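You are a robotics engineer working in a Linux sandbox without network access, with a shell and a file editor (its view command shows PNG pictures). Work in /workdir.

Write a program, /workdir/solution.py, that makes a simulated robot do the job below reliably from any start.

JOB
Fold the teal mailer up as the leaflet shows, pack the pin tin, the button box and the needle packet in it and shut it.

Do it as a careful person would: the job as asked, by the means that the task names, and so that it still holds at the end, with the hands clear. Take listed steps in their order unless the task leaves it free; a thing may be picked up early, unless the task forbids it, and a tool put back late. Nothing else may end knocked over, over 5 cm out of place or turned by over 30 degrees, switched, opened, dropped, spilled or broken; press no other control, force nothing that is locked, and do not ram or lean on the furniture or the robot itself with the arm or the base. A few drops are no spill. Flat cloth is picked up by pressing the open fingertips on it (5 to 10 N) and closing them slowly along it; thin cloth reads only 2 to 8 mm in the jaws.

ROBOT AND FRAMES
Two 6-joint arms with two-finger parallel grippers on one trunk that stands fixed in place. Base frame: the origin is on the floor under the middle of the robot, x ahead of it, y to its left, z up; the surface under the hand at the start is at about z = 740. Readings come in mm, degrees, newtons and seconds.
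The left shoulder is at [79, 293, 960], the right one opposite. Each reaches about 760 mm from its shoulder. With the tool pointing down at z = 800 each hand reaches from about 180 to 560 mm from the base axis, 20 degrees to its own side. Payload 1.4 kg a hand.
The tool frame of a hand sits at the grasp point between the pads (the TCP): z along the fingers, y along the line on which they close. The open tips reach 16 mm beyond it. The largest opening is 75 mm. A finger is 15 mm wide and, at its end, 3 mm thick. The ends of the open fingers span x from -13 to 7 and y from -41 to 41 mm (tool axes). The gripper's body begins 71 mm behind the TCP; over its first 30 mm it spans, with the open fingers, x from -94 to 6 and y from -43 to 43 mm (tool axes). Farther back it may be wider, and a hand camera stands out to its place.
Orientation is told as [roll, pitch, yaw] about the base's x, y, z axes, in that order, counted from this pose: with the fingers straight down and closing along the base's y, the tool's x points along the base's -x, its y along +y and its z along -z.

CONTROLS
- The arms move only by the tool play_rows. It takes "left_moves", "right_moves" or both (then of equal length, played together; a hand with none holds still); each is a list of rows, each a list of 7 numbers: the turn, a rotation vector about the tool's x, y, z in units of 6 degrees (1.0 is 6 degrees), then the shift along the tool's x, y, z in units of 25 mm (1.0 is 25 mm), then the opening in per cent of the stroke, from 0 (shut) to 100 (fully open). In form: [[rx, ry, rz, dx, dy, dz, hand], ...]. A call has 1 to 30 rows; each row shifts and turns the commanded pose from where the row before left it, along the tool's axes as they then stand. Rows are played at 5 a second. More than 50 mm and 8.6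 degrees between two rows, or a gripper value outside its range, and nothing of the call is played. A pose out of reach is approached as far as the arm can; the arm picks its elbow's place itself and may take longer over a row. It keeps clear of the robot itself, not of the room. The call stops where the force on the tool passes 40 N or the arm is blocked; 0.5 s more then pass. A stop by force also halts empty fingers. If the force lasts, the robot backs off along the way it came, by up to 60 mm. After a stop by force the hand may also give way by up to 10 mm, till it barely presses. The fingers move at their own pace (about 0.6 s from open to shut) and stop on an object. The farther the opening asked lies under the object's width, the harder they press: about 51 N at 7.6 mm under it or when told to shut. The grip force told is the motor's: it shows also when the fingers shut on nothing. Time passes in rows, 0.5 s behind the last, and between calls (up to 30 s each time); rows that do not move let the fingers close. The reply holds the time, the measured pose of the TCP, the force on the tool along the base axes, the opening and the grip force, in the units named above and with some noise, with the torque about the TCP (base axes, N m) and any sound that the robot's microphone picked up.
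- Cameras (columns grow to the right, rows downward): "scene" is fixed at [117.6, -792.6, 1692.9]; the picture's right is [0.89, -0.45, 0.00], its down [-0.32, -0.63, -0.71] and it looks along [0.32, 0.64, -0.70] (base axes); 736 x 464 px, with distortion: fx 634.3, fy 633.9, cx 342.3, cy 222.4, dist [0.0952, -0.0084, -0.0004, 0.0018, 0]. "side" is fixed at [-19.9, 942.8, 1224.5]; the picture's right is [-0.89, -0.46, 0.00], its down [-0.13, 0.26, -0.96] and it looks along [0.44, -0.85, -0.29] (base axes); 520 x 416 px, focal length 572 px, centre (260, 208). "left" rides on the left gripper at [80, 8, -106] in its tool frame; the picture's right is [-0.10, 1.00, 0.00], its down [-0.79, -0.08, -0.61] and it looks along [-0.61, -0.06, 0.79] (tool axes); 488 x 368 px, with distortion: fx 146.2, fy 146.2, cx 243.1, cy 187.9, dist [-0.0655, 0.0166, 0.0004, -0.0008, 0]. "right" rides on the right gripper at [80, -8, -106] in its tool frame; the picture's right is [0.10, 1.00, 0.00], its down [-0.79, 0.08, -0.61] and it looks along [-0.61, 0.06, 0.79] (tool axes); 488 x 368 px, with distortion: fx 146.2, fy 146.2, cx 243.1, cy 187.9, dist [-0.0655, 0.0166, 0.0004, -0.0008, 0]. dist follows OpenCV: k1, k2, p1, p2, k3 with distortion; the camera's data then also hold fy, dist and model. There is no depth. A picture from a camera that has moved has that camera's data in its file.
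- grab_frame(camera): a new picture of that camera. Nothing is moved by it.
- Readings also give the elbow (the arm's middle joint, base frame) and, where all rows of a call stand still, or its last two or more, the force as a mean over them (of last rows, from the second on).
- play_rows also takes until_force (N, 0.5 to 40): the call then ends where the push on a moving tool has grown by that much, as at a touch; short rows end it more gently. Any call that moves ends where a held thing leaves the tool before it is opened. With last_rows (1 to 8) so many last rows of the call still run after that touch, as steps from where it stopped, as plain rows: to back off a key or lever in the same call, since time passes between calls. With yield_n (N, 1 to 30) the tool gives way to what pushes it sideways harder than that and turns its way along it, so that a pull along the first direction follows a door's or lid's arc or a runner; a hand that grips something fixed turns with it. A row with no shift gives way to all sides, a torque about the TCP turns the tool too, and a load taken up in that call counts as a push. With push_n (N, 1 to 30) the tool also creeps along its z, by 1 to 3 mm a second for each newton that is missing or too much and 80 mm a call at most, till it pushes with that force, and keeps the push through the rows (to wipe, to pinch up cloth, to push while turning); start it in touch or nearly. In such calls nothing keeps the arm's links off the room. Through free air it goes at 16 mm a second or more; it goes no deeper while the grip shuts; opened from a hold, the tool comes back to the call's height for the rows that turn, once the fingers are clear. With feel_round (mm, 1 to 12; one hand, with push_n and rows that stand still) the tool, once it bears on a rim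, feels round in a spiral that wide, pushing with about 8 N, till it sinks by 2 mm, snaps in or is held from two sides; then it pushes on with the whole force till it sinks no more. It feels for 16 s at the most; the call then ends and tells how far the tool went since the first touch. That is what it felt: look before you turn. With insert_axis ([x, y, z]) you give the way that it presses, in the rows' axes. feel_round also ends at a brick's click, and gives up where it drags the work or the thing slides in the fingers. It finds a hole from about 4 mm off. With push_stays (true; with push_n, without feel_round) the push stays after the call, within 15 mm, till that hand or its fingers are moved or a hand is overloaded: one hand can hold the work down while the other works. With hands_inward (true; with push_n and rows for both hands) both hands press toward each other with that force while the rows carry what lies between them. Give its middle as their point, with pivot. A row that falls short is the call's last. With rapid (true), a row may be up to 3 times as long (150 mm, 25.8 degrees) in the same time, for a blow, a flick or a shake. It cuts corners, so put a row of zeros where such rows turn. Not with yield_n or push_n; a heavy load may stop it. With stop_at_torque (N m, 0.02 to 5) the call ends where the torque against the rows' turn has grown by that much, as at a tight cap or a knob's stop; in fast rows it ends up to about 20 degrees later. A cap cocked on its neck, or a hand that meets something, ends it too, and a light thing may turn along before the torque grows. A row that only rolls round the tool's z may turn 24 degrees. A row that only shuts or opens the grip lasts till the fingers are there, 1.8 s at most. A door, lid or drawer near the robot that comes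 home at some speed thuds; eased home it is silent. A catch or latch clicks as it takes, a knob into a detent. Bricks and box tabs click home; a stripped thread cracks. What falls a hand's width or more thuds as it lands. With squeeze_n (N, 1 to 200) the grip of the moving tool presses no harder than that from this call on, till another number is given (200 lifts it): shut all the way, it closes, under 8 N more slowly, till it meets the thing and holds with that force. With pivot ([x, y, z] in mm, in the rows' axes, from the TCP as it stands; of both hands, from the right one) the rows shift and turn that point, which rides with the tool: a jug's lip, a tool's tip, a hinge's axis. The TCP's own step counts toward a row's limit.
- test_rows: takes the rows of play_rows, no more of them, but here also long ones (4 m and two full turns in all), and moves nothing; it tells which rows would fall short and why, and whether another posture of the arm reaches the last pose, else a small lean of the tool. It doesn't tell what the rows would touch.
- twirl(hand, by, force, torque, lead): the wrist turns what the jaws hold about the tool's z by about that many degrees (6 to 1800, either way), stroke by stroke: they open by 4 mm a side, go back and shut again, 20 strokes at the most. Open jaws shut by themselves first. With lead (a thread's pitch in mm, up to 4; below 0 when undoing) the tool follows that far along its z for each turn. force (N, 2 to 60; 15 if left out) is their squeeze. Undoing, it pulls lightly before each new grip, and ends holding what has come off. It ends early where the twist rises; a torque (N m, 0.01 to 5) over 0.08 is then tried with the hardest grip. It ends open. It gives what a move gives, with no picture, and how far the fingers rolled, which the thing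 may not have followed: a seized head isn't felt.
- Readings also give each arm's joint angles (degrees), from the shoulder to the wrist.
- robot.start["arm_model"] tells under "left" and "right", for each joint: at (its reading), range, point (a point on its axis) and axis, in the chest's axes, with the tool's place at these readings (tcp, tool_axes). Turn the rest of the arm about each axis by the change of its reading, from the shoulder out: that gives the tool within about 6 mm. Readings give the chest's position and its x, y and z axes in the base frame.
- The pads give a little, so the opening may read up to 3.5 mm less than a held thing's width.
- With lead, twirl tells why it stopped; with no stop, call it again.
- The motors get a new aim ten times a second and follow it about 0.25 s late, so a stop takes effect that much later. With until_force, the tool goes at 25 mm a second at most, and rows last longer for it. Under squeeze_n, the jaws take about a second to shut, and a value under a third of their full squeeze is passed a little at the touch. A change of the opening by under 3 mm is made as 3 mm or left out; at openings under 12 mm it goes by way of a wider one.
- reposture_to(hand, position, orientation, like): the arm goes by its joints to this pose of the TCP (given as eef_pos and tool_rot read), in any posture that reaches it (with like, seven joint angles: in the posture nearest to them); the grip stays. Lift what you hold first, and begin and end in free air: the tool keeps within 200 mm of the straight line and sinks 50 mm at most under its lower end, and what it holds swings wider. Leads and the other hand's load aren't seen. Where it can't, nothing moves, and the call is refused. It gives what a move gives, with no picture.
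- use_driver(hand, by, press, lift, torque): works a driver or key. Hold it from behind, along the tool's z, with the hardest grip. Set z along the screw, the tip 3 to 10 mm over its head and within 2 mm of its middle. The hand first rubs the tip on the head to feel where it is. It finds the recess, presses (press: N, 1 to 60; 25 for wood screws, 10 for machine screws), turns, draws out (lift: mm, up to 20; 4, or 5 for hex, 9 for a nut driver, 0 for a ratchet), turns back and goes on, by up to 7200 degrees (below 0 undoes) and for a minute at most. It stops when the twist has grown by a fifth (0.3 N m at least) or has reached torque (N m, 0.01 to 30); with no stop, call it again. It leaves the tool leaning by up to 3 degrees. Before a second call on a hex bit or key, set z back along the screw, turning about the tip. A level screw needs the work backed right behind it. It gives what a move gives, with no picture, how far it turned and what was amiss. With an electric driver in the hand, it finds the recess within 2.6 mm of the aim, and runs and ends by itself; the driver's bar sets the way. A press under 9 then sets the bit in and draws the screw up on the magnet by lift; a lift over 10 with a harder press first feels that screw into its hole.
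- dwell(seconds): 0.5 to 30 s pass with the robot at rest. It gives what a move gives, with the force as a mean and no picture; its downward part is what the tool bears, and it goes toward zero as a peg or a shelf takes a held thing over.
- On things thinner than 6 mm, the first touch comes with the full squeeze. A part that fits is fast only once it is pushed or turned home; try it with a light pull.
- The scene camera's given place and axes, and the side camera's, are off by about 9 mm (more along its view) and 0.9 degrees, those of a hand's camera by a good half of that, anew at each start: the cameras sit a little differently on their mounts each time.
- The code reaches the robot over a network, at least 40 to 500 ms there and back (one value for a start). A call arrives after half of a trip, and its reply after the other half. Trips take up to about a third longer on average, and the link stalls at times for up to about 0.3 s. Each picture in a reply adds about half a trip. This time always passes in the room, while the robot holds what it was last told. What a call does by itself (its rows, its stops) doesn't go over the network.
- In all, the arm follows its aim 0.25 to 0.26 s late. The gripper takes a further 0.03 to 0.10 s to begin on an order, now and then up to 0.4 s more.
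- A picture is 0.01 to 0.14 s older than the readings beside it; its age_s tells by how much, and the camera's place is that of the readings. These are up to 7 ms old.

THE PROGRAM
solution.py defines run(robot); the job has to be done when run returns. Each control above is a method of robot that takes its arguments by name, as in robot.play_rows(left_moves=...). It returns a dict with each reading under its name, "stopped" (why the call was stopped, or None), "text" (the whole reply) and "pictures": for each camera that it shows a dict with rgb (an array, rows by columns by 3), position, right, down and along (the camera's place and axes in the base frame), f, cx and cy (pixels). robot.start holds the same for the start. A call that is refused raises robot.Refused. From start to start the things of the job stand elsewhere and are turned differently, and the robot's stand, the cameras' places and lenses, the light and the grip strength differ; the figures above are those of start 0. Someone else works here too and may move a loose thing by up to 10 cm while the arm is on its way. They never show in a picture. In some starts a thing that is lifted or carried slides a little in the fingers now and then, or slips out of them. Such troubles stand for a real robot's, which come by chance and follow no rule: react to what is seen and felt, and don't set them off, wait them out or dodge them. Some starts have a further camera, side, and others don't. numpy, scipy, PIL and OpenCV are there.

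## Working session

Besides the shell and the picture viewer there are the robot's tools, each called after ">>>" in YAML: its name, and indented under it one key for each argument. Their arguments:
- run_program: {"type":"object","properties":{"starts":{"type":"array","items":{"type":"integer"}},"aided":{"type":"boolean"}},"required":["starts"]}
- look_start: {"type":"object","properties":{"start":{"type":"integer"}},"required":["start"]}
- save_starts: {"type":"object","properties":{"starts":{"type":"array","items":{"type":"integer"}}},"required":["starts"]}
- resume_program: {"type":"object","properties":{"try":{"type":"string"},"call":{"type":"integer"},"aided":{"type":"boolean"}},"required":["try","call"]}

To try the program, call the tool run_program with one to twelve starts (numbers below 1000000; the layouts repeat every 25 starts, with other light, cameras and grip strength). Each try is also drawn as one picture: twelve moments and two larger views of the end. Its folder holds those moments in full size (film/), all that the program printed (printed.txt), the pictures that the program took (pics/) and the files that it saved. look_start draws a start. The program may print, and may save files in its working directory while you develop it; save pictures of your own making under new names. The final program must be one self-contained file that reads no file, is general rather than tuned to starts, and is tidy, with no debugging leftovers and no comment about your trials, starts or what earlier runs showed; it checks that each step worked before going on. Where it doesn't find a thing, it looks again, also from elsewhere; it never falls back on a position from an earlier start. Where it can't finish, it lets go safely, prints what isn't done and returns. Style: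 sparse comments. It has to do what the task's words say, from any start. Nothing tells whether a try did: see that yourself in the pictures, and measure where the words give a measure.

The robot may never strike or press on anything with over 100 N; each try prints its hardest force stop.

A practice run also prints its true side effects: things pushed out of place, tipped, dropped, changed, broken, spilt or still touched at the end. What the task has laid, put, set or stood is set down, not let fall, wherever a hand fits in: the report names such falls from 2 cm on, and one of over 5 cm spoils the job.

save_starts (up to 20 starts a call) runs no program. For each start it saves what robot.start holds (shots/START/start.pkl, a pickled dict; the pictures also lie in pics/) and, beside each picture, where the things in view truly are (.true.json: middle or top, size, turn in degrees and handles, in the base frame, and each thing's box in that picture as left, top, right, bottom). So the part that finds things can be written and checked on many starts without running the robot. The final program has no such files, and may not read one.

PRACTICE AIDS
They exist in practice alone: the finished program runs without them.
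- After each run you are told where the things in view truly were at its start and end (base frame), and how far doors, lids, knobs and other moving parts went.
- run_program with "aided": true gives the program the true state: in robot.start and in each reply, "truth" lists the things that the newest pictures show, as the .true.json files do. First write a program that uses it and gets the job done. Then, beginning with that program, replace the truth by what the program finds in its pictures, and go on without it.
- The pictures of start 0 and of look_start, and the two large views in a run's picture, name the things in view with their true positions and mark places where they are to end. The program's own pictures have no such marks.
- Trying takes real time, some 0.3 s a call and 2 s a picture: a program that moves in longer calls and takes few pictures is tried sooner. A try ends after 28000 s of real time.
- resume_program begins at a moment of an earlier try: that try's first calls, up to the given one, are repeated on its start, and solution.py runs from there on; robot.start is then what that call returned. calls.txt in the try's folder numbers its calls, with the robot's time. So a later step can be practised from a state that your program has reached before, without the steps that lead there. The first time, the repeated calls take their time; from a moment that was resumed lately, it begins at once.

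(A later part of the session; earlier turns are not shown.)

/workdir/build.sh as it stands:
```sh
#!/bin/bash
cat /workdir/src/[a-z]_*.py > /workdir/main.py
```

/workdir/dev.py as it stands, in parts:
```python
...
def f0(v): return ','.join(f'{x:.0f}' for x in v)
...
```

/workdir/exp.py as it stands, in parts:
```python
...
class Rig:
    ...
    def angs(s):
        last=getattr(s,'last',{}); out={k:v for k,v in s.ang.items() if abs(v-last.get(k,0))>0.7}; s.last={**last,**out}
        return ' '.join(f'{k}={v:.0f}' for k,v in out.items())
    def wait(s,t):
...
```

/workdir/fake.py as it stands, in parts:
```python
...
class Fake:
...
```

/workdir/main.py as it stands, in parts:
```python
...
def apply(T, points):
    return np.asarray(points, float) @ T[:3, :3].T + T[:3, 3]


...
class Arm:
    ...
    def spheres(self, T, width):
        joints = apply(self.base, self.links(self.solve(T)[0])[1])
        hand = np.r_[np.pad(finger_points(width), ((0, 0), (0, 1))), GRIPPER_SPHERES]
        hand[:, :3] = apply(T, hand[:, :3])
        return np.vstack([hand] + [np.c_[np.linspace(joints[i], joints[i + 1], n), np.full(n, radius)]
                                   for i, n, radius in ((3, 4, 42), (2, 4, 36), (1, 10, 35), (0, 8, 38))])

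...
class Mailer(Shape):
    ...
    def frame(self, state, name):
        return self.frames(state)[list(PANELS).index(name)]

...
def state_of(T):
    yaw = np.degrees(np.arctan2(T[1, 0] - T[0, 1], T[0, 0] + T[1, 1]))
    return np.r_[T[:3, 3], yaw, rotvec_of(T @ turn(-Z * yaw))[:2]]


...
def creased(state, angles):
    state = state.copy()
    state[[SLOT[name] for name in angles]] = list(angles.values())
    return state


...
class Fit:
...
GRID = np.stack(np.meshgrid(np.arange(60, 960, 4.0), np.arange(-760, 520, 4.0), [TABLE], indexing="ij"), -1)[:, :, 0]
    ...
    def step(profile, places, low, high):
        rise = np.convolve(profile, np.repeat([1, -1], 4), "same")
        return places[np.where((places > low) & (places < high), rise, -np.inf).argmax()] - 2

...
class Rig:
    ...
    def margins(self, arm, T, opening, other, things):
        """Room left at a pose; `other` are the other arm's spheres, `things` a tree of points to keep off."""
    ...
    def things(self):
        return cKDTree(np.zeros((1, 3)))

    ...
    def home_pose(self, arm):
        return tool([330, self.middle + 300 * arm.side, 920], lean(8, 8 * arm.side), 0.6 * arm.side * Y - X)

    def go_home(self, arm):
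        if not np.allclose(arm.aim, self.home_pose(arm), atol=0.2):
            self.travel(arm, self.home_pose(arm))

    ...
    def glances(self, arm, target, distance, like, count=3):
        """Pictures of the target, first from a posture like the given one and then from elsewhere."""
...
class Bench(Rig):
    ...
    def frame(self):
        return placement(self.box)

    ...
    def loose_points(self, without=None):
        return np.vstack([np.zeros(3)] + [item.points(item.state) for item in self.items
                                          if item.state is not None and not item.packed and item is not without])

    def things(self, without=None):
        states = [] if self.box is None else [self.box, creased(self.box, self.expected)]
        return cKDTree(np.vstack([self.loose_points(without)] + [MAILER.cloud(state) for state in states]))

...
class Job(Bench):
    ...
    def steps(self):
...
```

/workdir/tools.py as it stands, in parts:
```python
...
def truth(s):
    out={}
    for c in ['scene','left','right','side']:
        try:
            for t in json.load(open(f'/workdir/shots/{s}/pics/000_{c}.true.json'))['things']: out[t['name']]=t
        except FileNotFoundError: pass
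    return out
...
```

```bash
cd /workdir && cat src/g_bench.py
```

```text
# ---------------------------------------------------------------- the work place

class Bench(Rig):
    """Knows where the mailer and the items are, and moves them about the table."""

    def __init__(self, robot):
        super().__init__(robot)
        self.box = self.seen_by = None
        self.expected = {}
        self.sightings, self.rests = [], 0
        self.items = [Item("pin tin", "red", 56, 34, (-29, -15)), Item("button box", "yellow", 52, 34, (30, -15)),
                      Item("needle packet", "blue", 62, 26, (0, 23))]

    @property
    def frame(self):
        return placement(self.box)

    def angle(self, name):
        return self.box[SLOT[name]]

    def loose_points(self, without=None):
        return np.vstack([np.zeros(3)] + [item.points(item.state) for item in self.items
                                          if item.state is not None and not item.packed and item is not without])

    def things(self, without=None):
        states = [] if self.box is None else [self.box, creased(self.box, self.expected)]
        return cKDTree(np.vstack([self.loose_points(without)] + [MAILER.cloud(state) for state in states]))

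    def work(self, arm, poses, *arguments, **options):
        """Moves through poses that are given in the mailer's frame."""
        self.move(arm, self.frame @ np.array(poses), *arguments, **options)

    def sight_blank(self, view):
        """Measures the flat blank in a picture and refines the calibration with it."""
        spread = np.r_[30, 30, 20, 10, 4, 4, np.zeros(len(SLOT))]
        for known in (self.box, None):
            rough = find_blank(view) if known is None else climb(MAILER, known, {0: 16, 1: 16, 3: 4}, [view])[1]
            if rough is None:
                return False
            fit = Fit(MAILER, rough, spread, [view], reaches=(14, 9, 6, 4, 3, 2, 2))
            if fit.matched > 90 and fit.quality > 0.8:
                break
        else:
            return False
        if self.sightings and self.sightings[-1][2] == self.rests:
            practised = sum(seen.arm is view.arm for seen, *_ in self.sightings) > 3
            self.rests += np.hypot(*(fit.state - self.box)[:2]) > (15 if practised else 70)
        self.sightings.append((view, fit, self.rests))
        self.box = calibrate(self.arms, self.sightings)
        self.settle()
        return True

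    def survey(self):
        """Finds the blank, calibrates both arms on it and maps the table."""
        views = []
        for arm in self.arms:
            self.travel(arm, self.home_pose(arm), 75)
        for arm in self.arms[::-1]:
            views.append(self.picture(arm))
            self.sight_blank(views[-1])
        for arm in self.arms[::-1]:
            if self.box is None:
                any(map(self.sight_blank, self.glances(arm, np.array([400, -100, TABLE]), 380, arm.aim)))
        if self.box is None:
            raise Setback("the mailer is not to be seen")
        self.middle, self.far = np.clip(self.box[1], -200, 0), np.maximum(self.far, self.box[0] + 170)
        for arm in self.arms[::-1]:
            self.go_home(arm.other)
            for T in self.tour(arm, apply(self.frame, 35 * Y), 330, 5) + [self.home_pose(arm)]:
                self.travel(arm, T)
                views.append(self.picture(arm))
                self.sight_blank(views[-1])
            arm.tip_in_camera = find_fingertips(arm, [view for view in views if view.arm is arm])
        self.box = calibrate(self.arms, self.sightings)
        self.settle()
        for view in views:
            view.camera = view.camera_with(view.arm.errors)
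        self.near, self.far, self.left_end, self.right_end = find_table(views, self.box)
        self.middle = min(self.left_end - 300, 0)
        for item in self.items:
            item.state = find_item(item, views, self.free_top())

    def free_top(self):
        x, y = GRID[..., 0], GRID[..., 1]
        return (x > self.near - 20) & (x < self.far + 30) & (y > self.right_end + 20) & (y < self.left_end + 20)

    def expect(self, angles):
        """Notes how creases should stand after the work that follows."""
        self.expected, self.seen_by = self.expected | angles, None

    def look(self, arm, like=None):
        """Measures the mailer's place and creases, from further viewpoints if one doesn't do."""
        if self.seen_by is arm:
            return
        hoped, views = creased(self.box, self.expected), []
        spread = creased(np.r_[10, 10, 0, 5, 0, 0, np.full(len(SLOT), 2.0)],
                         {"back": 6, "lid": 6} | dict.fromkeys(self.expected, 12))
        steps = {0: 8, 1: 8, 3: 4} | {SLOT[name]: 12 for name in self.expected}
        starts = [self.box + share * (hoped - self.box) for share in (1, 0.7, 0.35, 0)[:4 if self.expected else 1]]
        for view in self.glances(arm, apply(self.frame, [0, 25, 40]), 260, arm.aim if like is None else self.frame @ like):
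            views.append(view)
            if len(views) == 2:
                starts += [hoped + np.pad([x, y], (0, len(hoped) - 2)) for x in (-70, 0, 70) for y in (-70, 0, 70)]
            tries = [climb(MAILER, start, steps, views, (3, 1, 0.5)[len(views) == 1:], 12) for start in starts]
            best = max(score for score, _ in tries)
            fit = Fit(MAILER, next(state for score, state in tries if score > best - 0.005 * abs(best) - 1), spread, views)
            if fit.matched > 50 and fit.quality > 0.75:
                for holder in self.arms:
                    if holder.hold is not None:
                        holder.hold = inv(placement(fit.state)) @ self.frame @ holder.hold
                self.box, self.expected, self.seen_by = fit.state, {}, arm
                return
        raise Setback("the mailer does not look as it should")

    def box_margins(self, cloud, frame, loose):
        points = apply(frame, cloud)
        return np.r_[np.min(self.table_margins(points), 1), loose.query(points, distance_upper_bound=80)[0].min(),
                     frame[0, 3] - self.near - 35] + 5

    def best_place(self, plans, yaw):
        """A place for the mailer with room for plans of (arm, poses, opening, the other hand's pose)."""
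        loose, cloud = cKDTree(self.loose_points()), apply(inv(self.frame), MAILER.points(self.box)[::3])
        here = np.r_[self.box[:2], yaw + wrap(self.box[3] - yaw)]

        def crowding(place):
            frame = placement(flat_state(*place))
            margins = [self.box_margins(cloud, frame, loose)]
            for arm, poses, opening, other in plans:
                other = arm.other.spheres(self.home_pose(arm.other) if other is None else frame @ other, 3)
                margins += [self.margins(arm, frame @ T, opening, other, loose) for T in poses]
            worst = np.min(margins[1:], 0)
            return np.logaddexp.reduce(-np.r_[margins[0], worst, 22] / 7) + ((place[2] - yaw) / 25) ** 2

        start = np.array([max(390, self.near + 60), self.middle, yaw])
        found = minimize(lambda place: crowding(place) + 0.3 * np.sum(((place - here)[:2] / 100) ** 2), start,
                         method="Nelder-Mead", options={"initial_simplex": start + np.r_[[[0, 0, 0]], np.diag([40, 40, 10])],
                                                        "maxfev": 90, "xatol": 3, "fatol": 0.02})
        return found.x, crowding(here) - crowding(found.x)

    def confined(self, place):
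        """The nearest place at which the flat blank keeps clear of everything."""
        points = MAILER.points(flat_state(*place))
        y = place[1] + max(min(0, self.loose_points()[1:, 1].min(initial=self.left_end) - 20 - points[:, 1].max()),
                           self.right_end + 15 - points[:, 1].min())
        ahead = (np.interp(points[:, 1] + y - place[1], GRID[0, :, 1], self.far) - points[:, 0]).min() - 15
        return np.array([place[0] + min(ahead, max(0, 100 - points[:, 0].min(), self.near + 45 - place[0])), y, place[2]])

    def resting_on(self, arm, point):
        """Shut fingers on a point of the blank, leaning as far as the reach asks."""
        toward = (apply(arm.mirror, SHOULDER) - point) * [1, 1, 0]
        leaning = np.interp(np.linalg.norm(toward), [400, 700], [8, 45])
        c, s = cos_sin(leaning)
        return tool(point, -Z * c - unit(toward) * s, toward, CORNER)

    def slide_blank(self, goal):
        """One stroke toward a place, with a fingertip of each hand pressed on the blank."""
        here = np.r_[self.box[:2], goal[2] + wrap(self.box[3] - goal[2])]
        inside = np.vstack(MAILER.filling)
        inside = inside[cKDTree(MAILER.local[:, :3]).query(inside)[0] > 15] + Z * CARD / 2
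        loose, best = cKDTree(self.loose_points()), None
        for most in (70, 45, 25):
            end = here + (goal - here) * min(1, most / (abs(goal - here)[2] + 1e-6))
            places = [here] + [self.confined(here + t * (end - here)) for t in np.linspace(0, 1, 9)[1:]]
            tracks = np.array([apply(placement(flat_state(*place)), inside) for place in places]).swapaxes(0, 1)
            tracks = tracks[(tracks[..., 0].min(1) > self.near + 18) & (tracks[..., 1].max(1) < self.left_end - 18)]
            pairs = tracks[self.random.integers(len(tracks), size=(600, 2))]
            pairs = pairs[(pairs[:, 0, :, 1] - pairs[:, 1, :, 1]).min(1) > 40]
            levers = np.linalg.norm(pairs[:, 0, 0] - pairs[:, 1, 0], axis=1)
            for pair, lever in list(zip(pairs[levers > 130], levers[levers > 130]))[:80]:
                hands = [[self.resting_on(arm, point) for arm, point in zip(self.arms, points)] for points in zip(*pair[:, ::4])]
                room = min(self.margins(arm, T, 0, arm.other.spheres(other, 0), loose).min()
                           for both in hands for arm, T, other in zip(self.arms, both, both[::-1]))
                score = min(room, 25) + min(lever, 240) / 12 + 0.4 * np.min([T[2, 2] for both in hands for T in both]) * -50
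                if room > 12 and (best is None or score > best[0]):
                    best = score, pair, places[-1]
            if best:
                break
        else:
            raise Setback("no way to slide the blank")

        def legs(indices, height=0, force=0):
            for i in indices:
                leg = {}
                for arm, track in zip(self.arms, best[1]):
                    way = unit(np.gradient(track, axis=0)[i] + 1e-6 * X)
                    leg[arm] = arm.loaded(raised(self.resting_on(arm, track[i]), height), force * (0.5 * way - Z), CORNER)
                yield leg

        for arm in self.arms:
            if self.clearance(arm, [next(legs([0], 60))[arm]], 0, loose) < 25:
                self.go_home(arm.other)
            self.travel(arm, next(legs([0], 60))[arm], 0)
        self.move_both(list(legs([0], 8)), rest=0)
        self.move_both(list(legs([0], -2)), step=4)
        self.move_both(list(legs(range(9), force=10)), step=12)
        self.move_both([*legs([8]), *legs([8], 10)], step=8, rest=0)
        self.move_both(list(legs([8], 70)))
        self.box, self.rests = flat_state(*best[2]), self.rests + 1

    def find_blank_again(self, arm):
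        self.go_home(arm.other)
        if not any(map(self.sight_blank, self.glances(arm, apply(self.frame, 35 * Y), 300, arm.aim))):
            raise Setback("the blank is not to be seen")

    def pin_floor(self, arm, T, force):
        self.travel(arm, self.frame @ raised(T, 70), 0)
        self.work(arm, raised(T, 8), rest=0)
        self.work(arm, raised(T, -3), step=5)
        arm.hold, self.seen_by = inv(self.frame) @ arm.pose, None
        self.move(arm, arm.loaded(arm.pose, -force * Z, CORNER), step=6)

    def unpin(self, arm):
        self.work(arm, arm.hold, step=6, rest=0)
        self.work(arm, raised(arm.hold, 130))
        arm.hold = None

    def grip_card(self, arm):
        self.jaws(arm, 0, rest=4)
        self.check_grip(arm)

    def check_grip(self, arm):
        if not 1 < arm.width < 4.5:
            raise Setback("the fingers do not hold the card")

    def take_wall(self, arm):
        T = wall_grip(arm.side)
        self.go_home(arm.other)
        self.look(arm, T)
        T = turn(X * (90 - self.angle("front")) / 2, -46.5 * Y) @ T
        self.travel(arm, self.frame @ raised(T, 90), 30)
        self.work(arm, T, step=12)
        self.grip_card(arm)
        arm.hold = T
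        self.bear_down(arm)

    def bear_down(self, arm):
        self.move(arm, arm.loaded(self.frame @ arm.hold, -8 * Z), step=6)
        self.seen_by = None

    def let_go(self, arm):
        T, arm.hold, self.seen_by = arm.hold, None, None
        self.work(arm, T, step=6, rest=0)
        self.jaws(arm, 30)
        self.work(arm, [raised(T, 30), pose([70 * arm.side, 0, 80]) @ T])
        self.go_home(arm)

    def carry(self, arm, place):
        """Slides the mailer by the wall that this hand holds."""
        self.go_home(arm.other)
        goal = np.r_[flat_state(*place)[:6], self.box[6:]]
        self.work(arm, arm.hold, step=6, rest=0)
        self.move(arm, [blend(self.frame, placement(goal), t) @ arm.hold for t in np.linspace(0.1, 1, 10)], step=12)
        self.box = goal
        self.bear_down(arm)
        self.check_grip(arm)

    def arrange(self, holder, plans, yaw):
        place, gain = self.best_place(plans + [(holder, [holder.hold], 3, None)], yaw)
        if gain > 0.4:
            self.carry(holder, place)

    def prepare(self, arm, poses, opening, yaw=90):
        """Has the other hand hold the mailer where this one has room for these poses, and looks at it."""
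        holder = arm.other
        if arm.hold is not None:
            grip = wall_grip(holder.side)
            self.arrange(arm, [(holder, [grip, raised(grip, 90)], 30, None)], 90)
            self.let_go(arm)
        if holder.hold is None:
            self.take_wall(holder)
        self.arrange(holder, [(arm, poses, opening, holder.hold)], yaw)
        self.look(arm, poses[0])

    def push(self, arm, legs, force):
        """Follows legs of (pose, direction) and adapts the force. Returns how far the fingertip fell short."""
        legs = [[(self.frame @ T, self.frame[:3, :3] @ way) for T, way in leg] for leg in legs]
        for count, leg in enumerate(legs + 3 * [legs[-1][-1:]], 1):
            self.move(arm, [arm.loaded(T, force * way) for T, way in leg], step=8, rest=0)
            T, way = leg[-1]
            lag, give = (apply(T, TIP) - apply(arm.pose, TIP)) @ way, (apply(arm.loaded(T, way), TIP) - apply(T, TIP)) @ way
            force = np.clip(force + 0.8 * lag / give, 0, 25)
            if count >= len(legs) and lag < 1:
                break
        return lag
```

```bash
cd /workdir && cat src/h_job.py
```

```text
# ---------------------------------------------------------------- the job

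PIN_FOR_BACK = tool([0, -25, CARD / 2], lean(0, -28), X)
PIN_FOR_FRONT = tool([25, 13, CARD / 2], lean(0, 7), X)
PACKING_GRIPS = [item_grip(yaw, 22) for yaw in (0, 180)]
SETTING_TIME = 8  # a crease that is held so long keeps about 0.6 of its fold


class Job(Bench):
    def grip_room(self, item, T, grip, things):
        return self.clearance(self.left, [T @ grip, raised(T @ grip, 50)], self.span(item, grip) + 12, things)

    def span(self, item, grip):
        return item.width if abs(grip[1, 1]) > 0.5 else item.length

    def holds(self, item, grip):
        return self.left.width > self.span(item, grip) - 4.2 and self.left.reply["left_finger_force"] > 4

    def locate(self, item):
        arm = self.left
        places = [] if item.state is None else [item.state[:3]]
        for place in places + [[self.near + 170, self.left_end - y, TABLE] for y in (150, 400)]:
            for view in self.glances(arm, np.array(place), 270, arm.aim, 2):
                state = find_item(item, [view], self.free_top())
                if state is not None:
                    item.state = state
                    return
        raise Setback(f"the {item.name} is not to be seen")

    def pick(self, item, grip):
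        arm, span = self.left, self.span(item, grip)
        for _ in range(3):
            self.travel(arm, raised(placement(item.state) @ grip, 55), min(75, span + 18))
            state = find_item(item, [self.picture(arm)], self.free_top())
            if state is None:
                self.locate(item)
                raise Setback(f"the {item.name} has gone")
            state[3] = item.state[3] + wrap(state[3] - item.state[3], 180)
            moved, item.state = np.linalg.norm((state - item.state)[:4]), state
            if moved < 12:
                break
            if self.grip_room(item, placement(state), grip, self.things(item)) < 2:
                raise Setback(f"the {item.name} has been moved")
        T = placement(item.state) @ grip
        self.move(arm, [raised(T, 25), T], step=10)
        self.jaws(arm, span - 5, rest=4)
        if not self.holds(item, grip):
            raise Setback(f"the fingers missed the {item.name}")

    def put(self, item, grip, T, height):
        """Takes the item from where it was picked to a pose, at this height on the way."""
        arm, start = self.left, self.left.aim
        self.move(arm, raised(start, height), step=15, rest=0)
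        if self.holds(item, grip):
            item.state = None
            self.travel(arm, raised(T @ grip, height))
            item.state = state_of(arm.pose @ inv(grip))
        if self.holds(item, grip):
            self.move(arm, [raised(T @ grip, 15), raised(T @ grip, 0.5)], step=8)
            self.jaws(arm, self.span(item, grip) + 5)
            self.move(arm, raised(T @ grip, height), step=15)
            item.state = state_of(T) * [1, 1, 1, 1, 0, 0]
        else:
            raise Setback(f"the {item.name} slipped")

    def is_handy(self, item):
        things = self.things(item)
        return max(self.grip_room(item, placement(item.state), grip, things) for grip in PACKING_GRIPS) > 6

    def park(self, item):
        """Lays an item along the table's left end, unless it is out of the way and easy to take."""
        if item.state is None:
            self.locate(item)
        if item.points(item.state)[:, 1].min() > self.left_end - 95 and self.is_handy(item):
            return
        things, start, options = self.things(item), placement(item.state), []
        grips = [(min(12, self.grip_room(item, start, item_grip(yaw, leaning), things)) - leaning / 15 - yaw % 180 / 30,
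                  item_grip(yaw, leaning)) for yaw in (0, 90, 180, 270) for leaning in (10, 22, 35, 47)]
        slots = [np.array([x, self.left_end - y, TABLE + item.HEIGHT / 2, yaw, 0, 0]) for y in (42, 90)
                 for x in np.arange(max(self.near + 45, 270), 610, 15) for yaw in (0, 90, 180, 270)]
        slots = [(state[1] / 5 - state[3] % 180 / 30 - np.linalg.norm((state - item.state)[:2]) / 40, placement(state))
                 for state in slots if things.query(item.points(state))[0].min() > 14
                 and self.table_margins(item.points(state))[0].min() > 15]
        for _, grip in sorted(grips, key=lambda option: -option[0])[:6]:
            for _, slot in sorted(slots, key=lambda option: -option[0]):
                if (self.grip_room(item, slot, grip, things) > 8
                        and max(self.grip_room(item, slot, other, things) for other in PACKING_GRIPS) > 10):
                    self.pick(item, grip)
                    return self.put(item, grip, slot, 40)
        raise Setback(f"no place for the {item.name}")

    def lay_out(self):
        """Slides the blank till its lid points to the right and both hands have room."""
        left, right = self.arms
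        plans = [(right, tuck_lift_path(8)[1::3] + [behind(225, 75, 55), behind(250, 69, 63), lid_grip(5, 27),
                                                    lid_grip(152, 75)], 20, PIN_FOR_BACK),
                 (left, [PIN_FOR_BACK, before(100, 44, 62), front_grip(30), front_grip(90)], 30, lid_grip(88, 50)),
                 (left, [before(75, 50, 52), front_push(150)[0]], 0, PIN_FOR_FRONT),
                 (left, [wall_grip(1)], 30, None)]
        self.find_blank_again(left)
        for _ in range(10):
            place, gain = self.best_place(plans, 180)
            if gain < 0.7:
                return
            self.slide_blank(place)
            self.find_blank_again(right)
        raise Setback("the blank does not slide")

    def take_lid(self):
        arm, back = self.right, self.angle("back")
        slope = back + self.angle("lid")
        T = behind(*chain_end([WALL, 76], [back, slope - back])[0], 90 - max(slope, 27))
        self.travel(arm, self.frame @ backed(T, 85), 50)
        self.work(arm, T, step=12)
        self.grip_card(arm)
        return back, max(slope, 27)

    def fold_back_wall(self):
        left, right = self.arms
        self.go_home(right)
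        self.look(left, PIN_FOR_BACK)
        if self.angle("back") > 75:
            return
        self.pin_floor(left, PIN_FOR_BACK, 14)
        for overlap in (8, 10, 12, 9, 11, None):
            self.look(right, behind(200, 60, 20))
            if chain_end([WALL, LID, TUCK], [self.angle(name) for name in ("back", "lid", "tuck")])[0][1] > 32:
                break
            if overlap is None:
                raise Setback("the tuck does not come off the table")
            self.travel(right, self.frame @ behind(203, 50, 0), 0)
            self.work(right, behind(203, 6, 0), rest=0)
            self.work(right, behind(203, -5.5, 0), step=4)
            path = tuck_lift_path(overlap)
            self.work(right, path[:2], step=3, rest=0)
            self.work(right, path[2:], step=12, rest=0)
            self.work(right, [behind(150, 125, 48), behind(195, 85, 52), behind(225, 75, 55)], step=14)
            self.expect({"back": 8, "lid": 9, "tuck": 1})
        back, slope = self.take_lid()
        self.expect({"back": 86, "lid": -36, ("back ear", 1): -24, ("back ear", -1): -24})
        self.work(right, [raised(lid_grip(angle, np.interp(angle, [back, max(70, back + 20)], [slope, 75])), -1)
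                          for angle in np.linspace(back + 10, 135, 9)], step=10)
        reach = 76
        for _ in range(5):
            self.work(right, lid_grip(152, 75, reach), step=5)
            height = apply(inv(self.frame) @ right.pose, TIP)[2] - 76 * cos_sin(75)[1]
            short = np.arcsin(np.clip(height / WALL, -1, 1)) - np.radians(180 - 152)
            if short < 0.018:
                break
            reach -= min(8, short * WALL)
        self.wait(SETTING_TIME)
        self.work(right, [lid_grip(130, 70), lid_grip(110, 60), lid_grip(88, 50)], step=10)
        self.check_grip(right)
        self.unpin(left)
        self.look(left, before(100, 90, 62))

    def start_front_wall(self):
        """With the mailer tipped up by its lid, the front wall can be gripped and rolled up."""
        left, right = self.arms
        if right.opening > 0:
            self.look(right)
            self.take_lid()
        self.look(left, before(100, 90, 62))
        down = right.aim
        self.travel(left, self.frame @ before(100, 90, 62), 60)
        self.expect({"front": 50})
        self.move(right, self.frame @ raised(turn(-14 * X, 46.5 * Y), 36) @ inv(self.frame) @ down, step=8)
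        self.work(left, [before(90, 44, 62), before(28, 44, 62)], step=12)
        self.jaws(left, 0, rest=4)
        self.move_both([{right: down, left: self.frame @ front_grip(30)}], step=8)
        self.check_grip(left)
        self.jaws(right, 50)
        self.move(right, backed(down, 90))
        self.work(left, [front_grip(angle) for angle in range(40, 91, 10)], step=12, rest=10)
        self.work(left, [front_grip(70), front_grip(52)], step=12)
        self.jaws(left, 26)
        self.work(left, front_grip(52, 85))

    def fold_front_wall(self):
        left, right = self.arms
        self.look(left)
        if self.angle("front") < 25:
            self.start_front_wall()
        self.go_home(right)
        self.look(left, before(75, 50, 52))
        if self.angle("front") < 25:
            raise Setback("the front wall lies flat")
        if self.angle("front") < 78:
            self.travel(left, self.frame @ before(85, 50, 52), 0)
            self.pin_floor(right, PIN_FOR_FRONT, 20)
            self.expect({"front": 88, ("front ear", 1): -6, ("front ear", -1): -6})
            legs = (min(30, self.angle("front") - 12), 50, 70), (85, 100), (115, 130), (140, 150)
            self.push(left, [[front_push(angle) for angle in leg] for leg in legs], 2)
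            self.wait(SETTING_TIME)
            self.work(left, [front_push(angle)[0] for angle in (130, 105, 80)] + [before(50, 90, 45)], step=12)
            self.unpin(right)
            self.go_home(right)
            self.look(left, wall_grip(1))
        if self.angle("front") < 74:
            raise Setback("the front wall does not stand")

    def fold_ear(self, arm, wall):
        side, name = arm.side, (wall + " ear", arm.side)
        outward = pose(30 * side * X)
        self.prepare(arm, [raised(outward @ ear_push(wall, side, -24)[0], 110)]
                     + [outward @ ear_push(wall, side, -24)[0]] + [ear_push(wall, side, a)[0] for a in (0, 90, 155)], 0)
        if self.angle(name) > 80:
            return
        start = min(self.angle(name) - 4, 50)
        T, way = ear_push(wall, side, start)
        T = pose(-7 * way) @ T
        self.travel(arm, self.frame @ raised(outward @ T, 110), 0)
        self.work(arm, [outward @ T, T])
        self.expect({name: 90, wall: self.angle(wall) - 4})
        legs = np.linspace(start, max(40, start), 4), (55, 70), (90, 110), (125, 140), (155,)
        lag = self.push(arm, [[ear_push(wall, side, angle) for angle in leg] for leg in legs], 1.5)
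        self.expect({name: 0.6 * (155 - np.degrees(max(0, lag) / 30))})
        self.wait(SETTING_TIME)
        off = ear_push(wall, side, 60)[0]
        self.work(arm, [raised(ear_push(wall, side, angle)[0], 2) for angle in (130, 100, 75)]
                  + [pose([25 * side, 0, 15]) @ off, pose([45 * side, 0, 110]) @ off], step=12)
        self.look(arm)
        if self.angle(name) < 76:
            raise Setback(f"the {wall} ear does not stay in")

    def square_back_wall(self, arm):
        """Pulls the back wall upright by its ear, so that the side wall can close over the ear."""
        back = self.angle("back")
        self.travel(arm, self.frame @ raised(back_ear_grip(arm.side, back), 100), 30)
        self.work(arm, back_ear_grip(arm.side, back), step=12)
        self.jaws(arm, 0, rest=4)
        self.expect({"back": 84})
        if arm.width > 1:
            pull = self.frame[:3, :3] @ [0, -2, -2]
            self.move(arm, [self.frame @ back_ear_grip(arm.side, 85),
                            arm.loaded(self.frame @ back_ear_grip(arm.side, 92), pull)], step=6, rest=4)
        self.work(arm, back_ear_grip(arm.side, 88), 26, rest=3)
        self.work(arm, raised(back_ear_grip(arm.side, 88), 90))
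        self.look(arm)

    def fold_side(self, arm):
        side, holder, path = arm.side, arm.other, side_path(arm.side)
        under = [beside(side, 210, -15, 6, 45), beside(side, 176, -15, 6, 48)]
        self.prepare(arm, [raised(under[0], 60), under[0]] + [T for T, _ in path[1::2]], 25)
        if self.angle("back") < 81:
            self.square_back_wall(arm)
        clicks, outer = self.clicks, self.angle(("outer wall", side))
        self.travel(arm, self.frame @ raised(under[0], 60), 0)
        self.expect({("outer wall", side): 90, ("wall top", side): 85, ("inner wall", side): 92, "back": 88, "front": 90})
        self.work(holder, raised(holder.hold, 40), step=8)
        self.work(arm, under, step=12)
        self.move_both([{holder: self.frame @ holder.hold, arm: self.frame @ path[0][0]}], step=8)
        self.bear_down(holder)
        self.work(arm, *zip(*path[1:6]), step=10)
        self.work(arm, *zip(*path[6:]), step=8)
        self.lock_side(arm)
        self.look(arm)
        if self.clicks == clicks or self.angle(("outer wall", side)) < 78:
            raise Setback("the side wall did not lock")

    def lock_side(self, arm):
        """Pinches the double wall lightly, draws the inner wall down and presses its tab home."""
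        def astride(height):
            return tool([75 * arm.side, 18, height], -Z, Y)

        self.work(arm, astride(16), step=4, rest=0)
        self.work(arm, 4 * [astride(16)], [22, 17, 13, 9], rest=3)
        self.work(arm, astride(8), step=3)
        self.work(arm, astride(12), 25, rest=3)
        self.work(arm, astride(82))
        top = tool([74 * arm.side, 5, 57], lean(8 * arm.side, 0), Y)
        self.work(arm, raised(top, 20), 0, rest=3)
        self.work(arm, raised(top, 3))
        self.move(arm, arm.loaded(self.frame @ top, -14 * Z), step=4)
        self.work(arm, raised(top, 70))

    def make_room_to_pack(self):
        left = self.left
        if left.hold is None:
            self.take_wall(left)
        hands = [packed_pose(item, height) @ PACKING_GRIPS[0] for item in self.items for height in (0, 80)]
        self.arrange(left, [(left, hands, 40, None)], 90)
        self.let_go(left)

    def is_inside(self, item):
        x, y, _ = apply(inv(self.frame), item.state[:3])
        return abs(x) < 60 and abs(y) < 40

    def pack(self, item):
        self.go_home(self.right)
        if item.state is None or not self.is_inside(item):
            if item.state is None or not self.is_handy(item):
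                self.park(item)
            self.look(self.left)
            things = self.things(item)
            grip = max(PACKING_GRIPS, key=lambda grip: self.grip_room(item, placement(item.state), grip, things))
            self.pick(item, grip)
            self.put(item, grip, self.frame @ packed_pose(item) @ PACKING_GRIPS[0] @ inv(grip), 80)
            self.seen_by = None
        self.locate(item)
        item.packed = self.is_inside(item)
        if not item.packed:
            raise Setback(f"the {item.name} is not in the mailer")

    def fold_wing(self, arm):
        side, name = arm.side, ("wing", arm.side)
        start = backed(wing_grip(side, 90, -39, 0), 50)
        self.prepare(arm, [raised(start, 50), start] + [wing_grip(side, 90, -39, a) for a in (0, 55, 110, 160)], 25,
                     90 - 30 * side)
        back, lid, angle = self.angle("back"), self.angle("lid"), self.angle(name)
        T = wing_grip(side, back, lid, angle)
        self.travel(arm, self.frame @ raised(backed(T, 50), 50), 41)
        self.work(arm, [backed(T, 50), T], step=14)
        self.grip_card(arm)
        self.expect({name: 95, "lid": -39})
        self.work(arm, [wing_grip(side, back, lid + t * (-39 - lid), angle + t * (160 - angle))
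                        for t in np.linspace(0.125, 1, 8)], step=11)
        self.wait(SETTING_TIME)
        self.work(arm, [wing_grip(side, back, -39, a) for a in (140, 120, 100)], step=12)
        self.check_grip(arm)
        self.jaws(arm, 22)
        T = wing_grip(side, back, -39, 100)
        self.work(arm, [backed(T, 45), raised(backed(T, 60), 50)])
        self.look(arm)
        if self.angle(name) < 84:
            raise Setback("the wing does not stay in")

    def closing_poses(self, side):
        start = backed(tuck_grip(side, 90, -39, 0), 45)
        return ([raised(start, 30), start] + [tuck_grip(side, 90, -39 - 56 * t, 145 * t) for t in (0, 0.5, 1)]
                + [backed(wedge(side, 136, -7, 72), 45), wedge(side, 92, 40, 72), wedge(side, 92, 15, 20),
                   wedge(side, 21, 32, 30), wedge(side, 0, 88, 55)])

    def fold_tuck(self, arm):
        """Folds the tuck to a little under a right angle: then it presses on the front wall and holds the lid."""
        side = arm.side
        self.prepare(arm, self.closing_poses(side), 40, 90 + 15 * side)
        back, lid, angle = self.angle("back"), self.angle("lid"), self.angle("tuck")
        T = tuck_grip(side, back, lid, angle)
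        self.travel(arm, self.frame @ raised(backed(T, 45), 30), 38)
        self.work(arm, [backed(T, 45), T], step=14)
        self.grip_card(arm)
        self.expect({"tuck": 85, "lid": -44})
        self.work(arm, [tuck_grip(side, back, lid + t * (-95 - lid), angle + t * (145 - angle))
                        for t in np.linspace(0.1, 1, 10)], step=12)
        self.wait(SETTING_TIME)
        self.work(arm, [tuck_grip(side, back, *angles) for angles in ((-75, 115), (-55, 95), (-40, 88))], step=12)
        self.check_grip(arm)
        self.jaws(arm, 22)
        T = tuck_grip(side, back, -40, 88)
        self.work(arm, [backed(T, 40), raised(backed(T, 50), 50)])
        self.look(arm)
        if self.angle("tuck") < 70:
            raise Setback("the tuck does not stay in")

    def shut(self, arm):
        """Carries the lid down in a pinch that keeps the tuck bent till it is behind the front wall."""
        def pinched(*stages):
            return zip(*[(wedge(side, lift, tilt, wedge_opening(tilt, tuck)), wedge_opening(tilt, tuck))
                         for lift, tilt, tuck in stages])

        side = arm.side
        self.prepare(arm, self.closing_poses(side), 40, 90 + 15 * side)
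        lift = 180 - self.angle("back") - self.angle("lid")
        T = wedge(side, lift + 7, -7, 72)
        self.travel(arm, self.frame @ raised(backed(T, 45), 30), 72)
        self.work(arm, [backed(T, 45), T], step=14)
        self.expect({"lid": 88, "tuck": 88})
        self.work(arm, [wedge(side, now, lift - now, 72) for now in np.linspace(lift, 92, 4)], step=12)
        self.work(arm, *pinched((92, 42, 95), (92, 30, 110), (92, 15, 122)), step=8, rest=2)
        self.let_go(arm.other)
        self.work(arm, *pinched((80, 17, 122), (65, 20, 122), (50, 24, 122), (35, 28, 122), (28, 30, 122), (21, 32, 122)),
                  step=8)
        self.work(arm, [wedge(side, 21, 45, 42), wedge(side, 21, 58, 55)], [42, 55], step=8)
        self.work(arm, [wedge(side, 14, 70, 55), wedge(side, 7, 82, 55), wedge(side, 0, 88, 55)], step=6)
        T = arm.aim
        self.move(arm, arm.loaded(T, -10 * Z), step=4, rest=3)
        self.move(arm, [T, raised(T, 70)], step=10)
        self.wait(3)
        self.look(arm)
        if self.angle("lid") < 80:
            raise Setback("the lid does not stay shut")

    def withdraw(self):
        """Frees both hands, whatever they were doing."""
        self.seen_by = None
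        for arm in sorted(self.arms, key=lambda arm: arm.hold is not None):
            arm.hold = None
            try:
                self.move(arm, arm.pose, arm.opening if arm.width < 1 else min(75, arm.width + 14), step=6, rest=3)
                if self.clearance(arm, [arm.aim], arm.opening, self.things()) < 15:
                    self.move(arm, [backed(arm.aim, 40), raised(backed(arm.aim, 50), 50)], step=12)
                self.go_home(arm)
            except Setback:
                pass

    def steps(self):
        left, right = self.arms
        return [("find the mailer", self.survey),
                *[(f"put the {item.name} aside", self.park, item) for item in self.items],
                ("lay the blank out", self.lay_out),
                ("fold the back wall", self.fold_back_wall),
                ("fold the front wall", self.fold_front_wall),
                *[(f"fold the {arm.name} {wall} ear", self.fold_ear, arm, wall)
                  for arm, wall in ((right, "front"), (right, "back"), (left, "back"), (left, "front"))],
                *[(f"roll and lock the {arm.name} side wall", self.fold_side, arm) for arm in (left, right)],
                ("place the mailer for packing", self.make_room_to_pack),
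                *[(f"pack the {item.name}", self.pack, item) for item in self.items],
                *[(f"fold the {arm.name} wing", self.fold_wing, arm) for arm in (right, left)],
                ("fold the tuck", self.fold_tuck, left),
                ("shut the lid", self.shut, left)]

    def attempt(self, name, step, *arguments):
        for _ in range(4):
            try:
                step(*arguments)
                return True
            except (Setback, self.robot.Refused) as setback:
                print(f"Could not {name}: {setback}.")
                self.withdraw()
        return False

    def carry_out(self):
        steps = self.steps()
        while steps and self.attempt(*steps[0]):
            steps.pop(0)
        self.withdraw()
        print("Not done: " + "; ".join(name for name, *_ in steps) if steps else "The mailer is folded, packed and shut.")


def run(robot):
    Job(robot).carry_out()
```

```bash
cd /workdir && ls shots | tr '\n' ' ' && cat tools.py && cat off.py && ls runs | tail -5
```

```text
0 1 10 11 12 13 14 15 16 17 18 19 2 20 21 22 23 24 3 4 5 6 7 8 9 import pickle, json, numpy as np, cv2
def load(s): return pickle.load(open(f'/workdir/shots/{s}/start.pkl','rb'))
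def truth(s):
    out={}
    for c in ['scene','left','right','side']:
        try:
            for t in json.load(open(f'/workdir/shots/{s}/pics/000_{c}.true.json'))['things']: out[t['name']]=t
        except FileNotFoundError: pass
    return out
def save(name,rgb): cv2.imwrite('/workdir/tmp/'+name, rgb[...,::-1])
def project(p,P):
    P=np.asarray(P,float); d=P-p['position']
    x=d@p['right']; y=d@p['down']; z=d@p['along']
    x=x/z;y=y/z
    if 'dist' in p:
        k1,k2,p1,p2,k3=p['dist']; r=x*x+y*y; g=1+k1*r+k2*r*r+k3*r**3
        x,y=x*g+2*p1*x*y+p2*(r+2*x*x), y*g+p1*(r+2*y*y)+2*p2*x*y
    return np.stack([p['f']*x+p['cx'],p.get('fy',p['f'])*y+p['cy']],-1)
def rect(p,c,yaw,xr=(-220,220),yr=(-130,260),s=3,z=743):
    xs=np.arange(xr[0],xr[1],1/s); ys=np.arange(yr[1],yr[0],-1/s)
    X,Y=np.meshgrid(xs,ys); a=np.radians(yaw)
    P=np.stack([c[0]+X*np.cos(a)-Y*np.sin(a),c[1]+X*np.sin(a)+Y*np.cos(a),X*0+z],-1)
    uv=project(p,P).astype(np.float32)
    return cv2.remap(p['rgb'],uv[...,0],uv[...,1],cv2.INTER_CUBIC)
import sys,os,glob,pickle; sys.path.insert(0,'/workdir'); os.chdir('/workdir/tmp')
from dev import *
import tools
def load(run):
    d=sorted(glob.glob(f'/workdir/runs/{run}*'))[0] if not os.path.isdir(str(run)) else run
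    D=pickle.load(open(d+'/pics.pkl','rb')); st=tools.load(0); A={h:Arm(h,st) for h in('left','right')}; V=[]
    A['left'].other,A['right'].other=A['right'],A['left']
    for h in A: A[h].mount=D['mount'][h]; A[h].errors=np.r_[D['errors'][h],np.zeros(6)][:18]*(len(D['errors'][h])==18); A[h].base=A[h].base_with(A[h].errors)
    for p in D['pics']:
        a=A[p['h']]; a.reply=p['r']; v=View(a,p['p']); v.info=p; V.append(v)
    return A,V
def sheet(ims,name,cols=3,scale=1):
    ims=[cv2.resize(np.uint8(i),None,fx=scale,fy=scale,interpolation=cv2.INTER_AREA if scale<1 else cv2.INTER_CUBIC) for i in ims]; ims+=[ims[0]*0]*(-len(ims)%cols)
    cv2.imwrite('/workdir/tmp/'+name,np.vstack([np.hstack(ims[i:i+cols]) for i in range(0,len(ims),cols)])[...,::-1])
def draw(v,shape,state,col=(255,255,0),im=None,s=1):
    im=cv2.resize(np.uint8(v.rgb),None,fx=s,fy=s,interpolation=cv2.INTER_CUBIC) if im is None else im
    m,px,ch=v.render(shape,state); px=(px+.5)*s-.5
    for i in ch: cv2.line(im,tuple(np.int32(px[i]*16)),tuple(np.int32(px[shape.next[i]]*16)),col,1,cv2.LINE_AA,4)
    return im

def survey(run):
    A,V=load(run); g=Job.__new__(Job); g.arms=g.left,g.right=[A['left'],A['right']]; g.box=None; g.sightings=[]; g.rests=0; g.settle=lambda:None
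    for v in V: v.camera=v.camera_with(v.arm.errors); g.sight_blank(v)
    for a in g.arms: a.tip_in_camera=find_fingertips(a,[v for v in V if v.arm is a])
    g.box=calibrate(g.arms,g.sightings)
    for v in V: v.camera=v.camera_with(v.arm.errors)
    return g,V
def saved(n):
    box,V=pickle.load(open(f'/workdir/tmp/sv_start{n}.pkl','rb')); out=[]
    for v in V:
        v.arm.reply=v.info['r']; w=View(v.arm,v.lens); w.info=v.info; out.append(w)
    return box,out
056_start9
057_start21
057_start9
058_start21
058_start9
```

```bash
cd /workdir && cat > dryrun.py <<'EOF'
import sys,os,time,traceback; sys.path.insert(0,'/workdir'); os.chdir('/workdir/tmp')
from fake import *
from dev import *
import main
LAY={0:(300,230),1:(200,230),3:(350,180),5:(200,180),8:(350,330),14:(300,280),19:(250,180),21:(150,230)}
NAMES='far reel plat hous table other things joint'.split()
class Dry(Dev):
    def survey(s):
        for a in s.arms: s.travel(a,s.home_pose(a),75)
        s.box=s.truth.copy(); s.box[6:]=0; s.near,s.left_end=LAY[s.n]; s.far=np.full(GRID.shape[1],s.near+(330. if s.n==8 else 400.)); s.right_end=s.left_end-690+24
        if s.n==8: s.far[GRID[0,:,1]>200]=760
        s.middle=min(s.left_end-300,0)
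        for it in s.items:
            t=[v for k,v in s.titems.items() if it.name in k][0]; it.state=np.array([t[0],t[1],748,t[3],0,0.]); it.true=it.state.copy()
    def look(s,arm,like=None):
        if s.seen_by is arm: return
        next(s.glances(arm,apply(s.frame,[0,25,40]),260,arm.aim if like is None else s.frame@like))
        s.box,s.expected,s.seen_by=creased(s.box,s.expected),{},arm; s.looks+=1
    def picture(s,arm): return None
    def find_blank_again(s,arm):
        s.go_home(arm.other); next(s.glances(arm,apply(s.frame,35*Y),300,arm.aim)); print('    blank at',f0(s.box[[0,1,3]]))
    def check_grip(s,arm): pass
    def holds(s,*a): return True
    def lock_side(s,arm): super().lock_side(arm); s.clicks+=1
    def locate(s,item): next(s.glances(s.left,item.state[:3],270,s.left.aim,2))
    def carry(s,arm,place): print('    carry',arm.name,f0(s.box[[0,1,3]]),'->',f0(place)); super().carry(arm,place)
    def travel(s,arm,goal,opening=None):
        s.free=True; super().travel(arm,goal,opening); s.free=False
    def put(s,item,grip,T,h): print('    put',item.name,f0(item.state[[0,1,3]]),'->',f0(state_of(T)[[0,1,3]])); s.cur=item; super().put(item,grip,T,h)
main.find_item=lambda item,views,t:item.state.copy()
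def go(n):
    R=Fake(n); g=Dry(R); g.n=n; g.looks=0; g.free=False; low={}; cache={}
    def watch(hs):
        for h in hs:
            a=g.arms[h=='right']; o=a.other
            key=(None if g.box is None else g.box.tobytes(),str(g.expected),str([i.state for i in g.items]))
            if cache.get('k')!=key: cache.update(k=key,t=g.things(),l=cKDTree(g.loose_points()))
            m=g.margins(a,R.T[h],R.w[h],o.spheres(R.T[o.name],R.w[o.name]),cache['t'] if g.free else cache['l'])
            for k,v in zip(NAMES,m): k=h[0]+('~' if g.free else ':')+k; low[k]=min(low.get(k,99),v)
    R.watch=watch; print('== start',n)
    for name,step,*args in g.steps():
        low.clear(); t0=R.t; c0=time.time(); l0=g.looks
        try: step(*args)
        except Exception: print(name,traceback.format_exc()); return
        print(f'{name[:28]:28s} {R.t-t0:4.0f}s cpu{time.time()-c0:3.0f} looks{g.looks-l0}',' '.join(f'{k}={v:.0f}' for k,v in low.items() if v<10))
    print('total',R.t)
for n in map(int,sys.argv[1:]): go(n)
EOF
./build.sh && time python3 dryrun.py 0 2>&1 | cut -c1-220
```

```text
== start 0
find the mailer                 5s cpu  0 looks0 
put the pin tin aside           0s cpu  0 looks0 
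    put button box 343,78,-169 -> 345,188,180
put the button box aside       16s cpu  0 looks0 l:things=1
    put needle packet 424,98,112 -> 420,188,180
put the needle packet aside    19s cpu  0 looks0 l:things=1
    blank at 440,-161,-28
    blank at 434,-91,262
    blank at 425,-21,192
    blank at 428,12,176
lay the blank out              76s cpu 11 looks0 l:table=6 r:table=3
fold the back wall             72s cpu  2 looks4 l:table=-2
fold the front wall            76s cpu  2 looks2 r:table=-0 l:things=5
    carry left 428,12,176 -> 426,-57,90
fold the right front ear       54s cpu  2 looks2 
fold the right back ear        32s cpu  1 looks1 
fold the left back ear         59s cpu  3 looks3 l:things=1
    carry right 426,-57,90 -> 392,-67,96
fold the left front ear        47s cpu  2 looks2 l:things=0
roll and lock the left side    51s cpu  2 looks2 l:things=6
    carry left 392,-67,96 -> 394,-21,92
roll and lock the right side   76s cpu  4 looks3 
place the mailer for packing    9s cpu  1 looks0 l:other=3
    put pin tin 525,182,-11 -> 410,-49,-88
pack the pin tin               29s cpu  1 looks1 l:things=1
    put button box 345,188,180 -> 408,10,92
pack the button box            29s cpu  1 looks1 l:things=1
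    put needle packet 420,188,180 -> 371,-22,92
pack the needle packet         31s cpu  1 looks1 l:things=1
    carry left 394,-21,92 -> 398,-22,120
fold the right wing            53s cpu  2 looks3 
    carry left 398,-22,120 -> 401,-23,90
    carry right 401,-23,90 -> 402,-23,60
fold the left wing             72s cpu  3 looks3 
    carry right 402,-23,60 -> 399,-24,105
fold the tuck                  41s cpu  2 looks2 l:other=7
shut the lid                   42s cpu  2 looks1 
total 888.0000000000382
real	0m44.017s
user	0m39.279s
sys	0m4.895s
```

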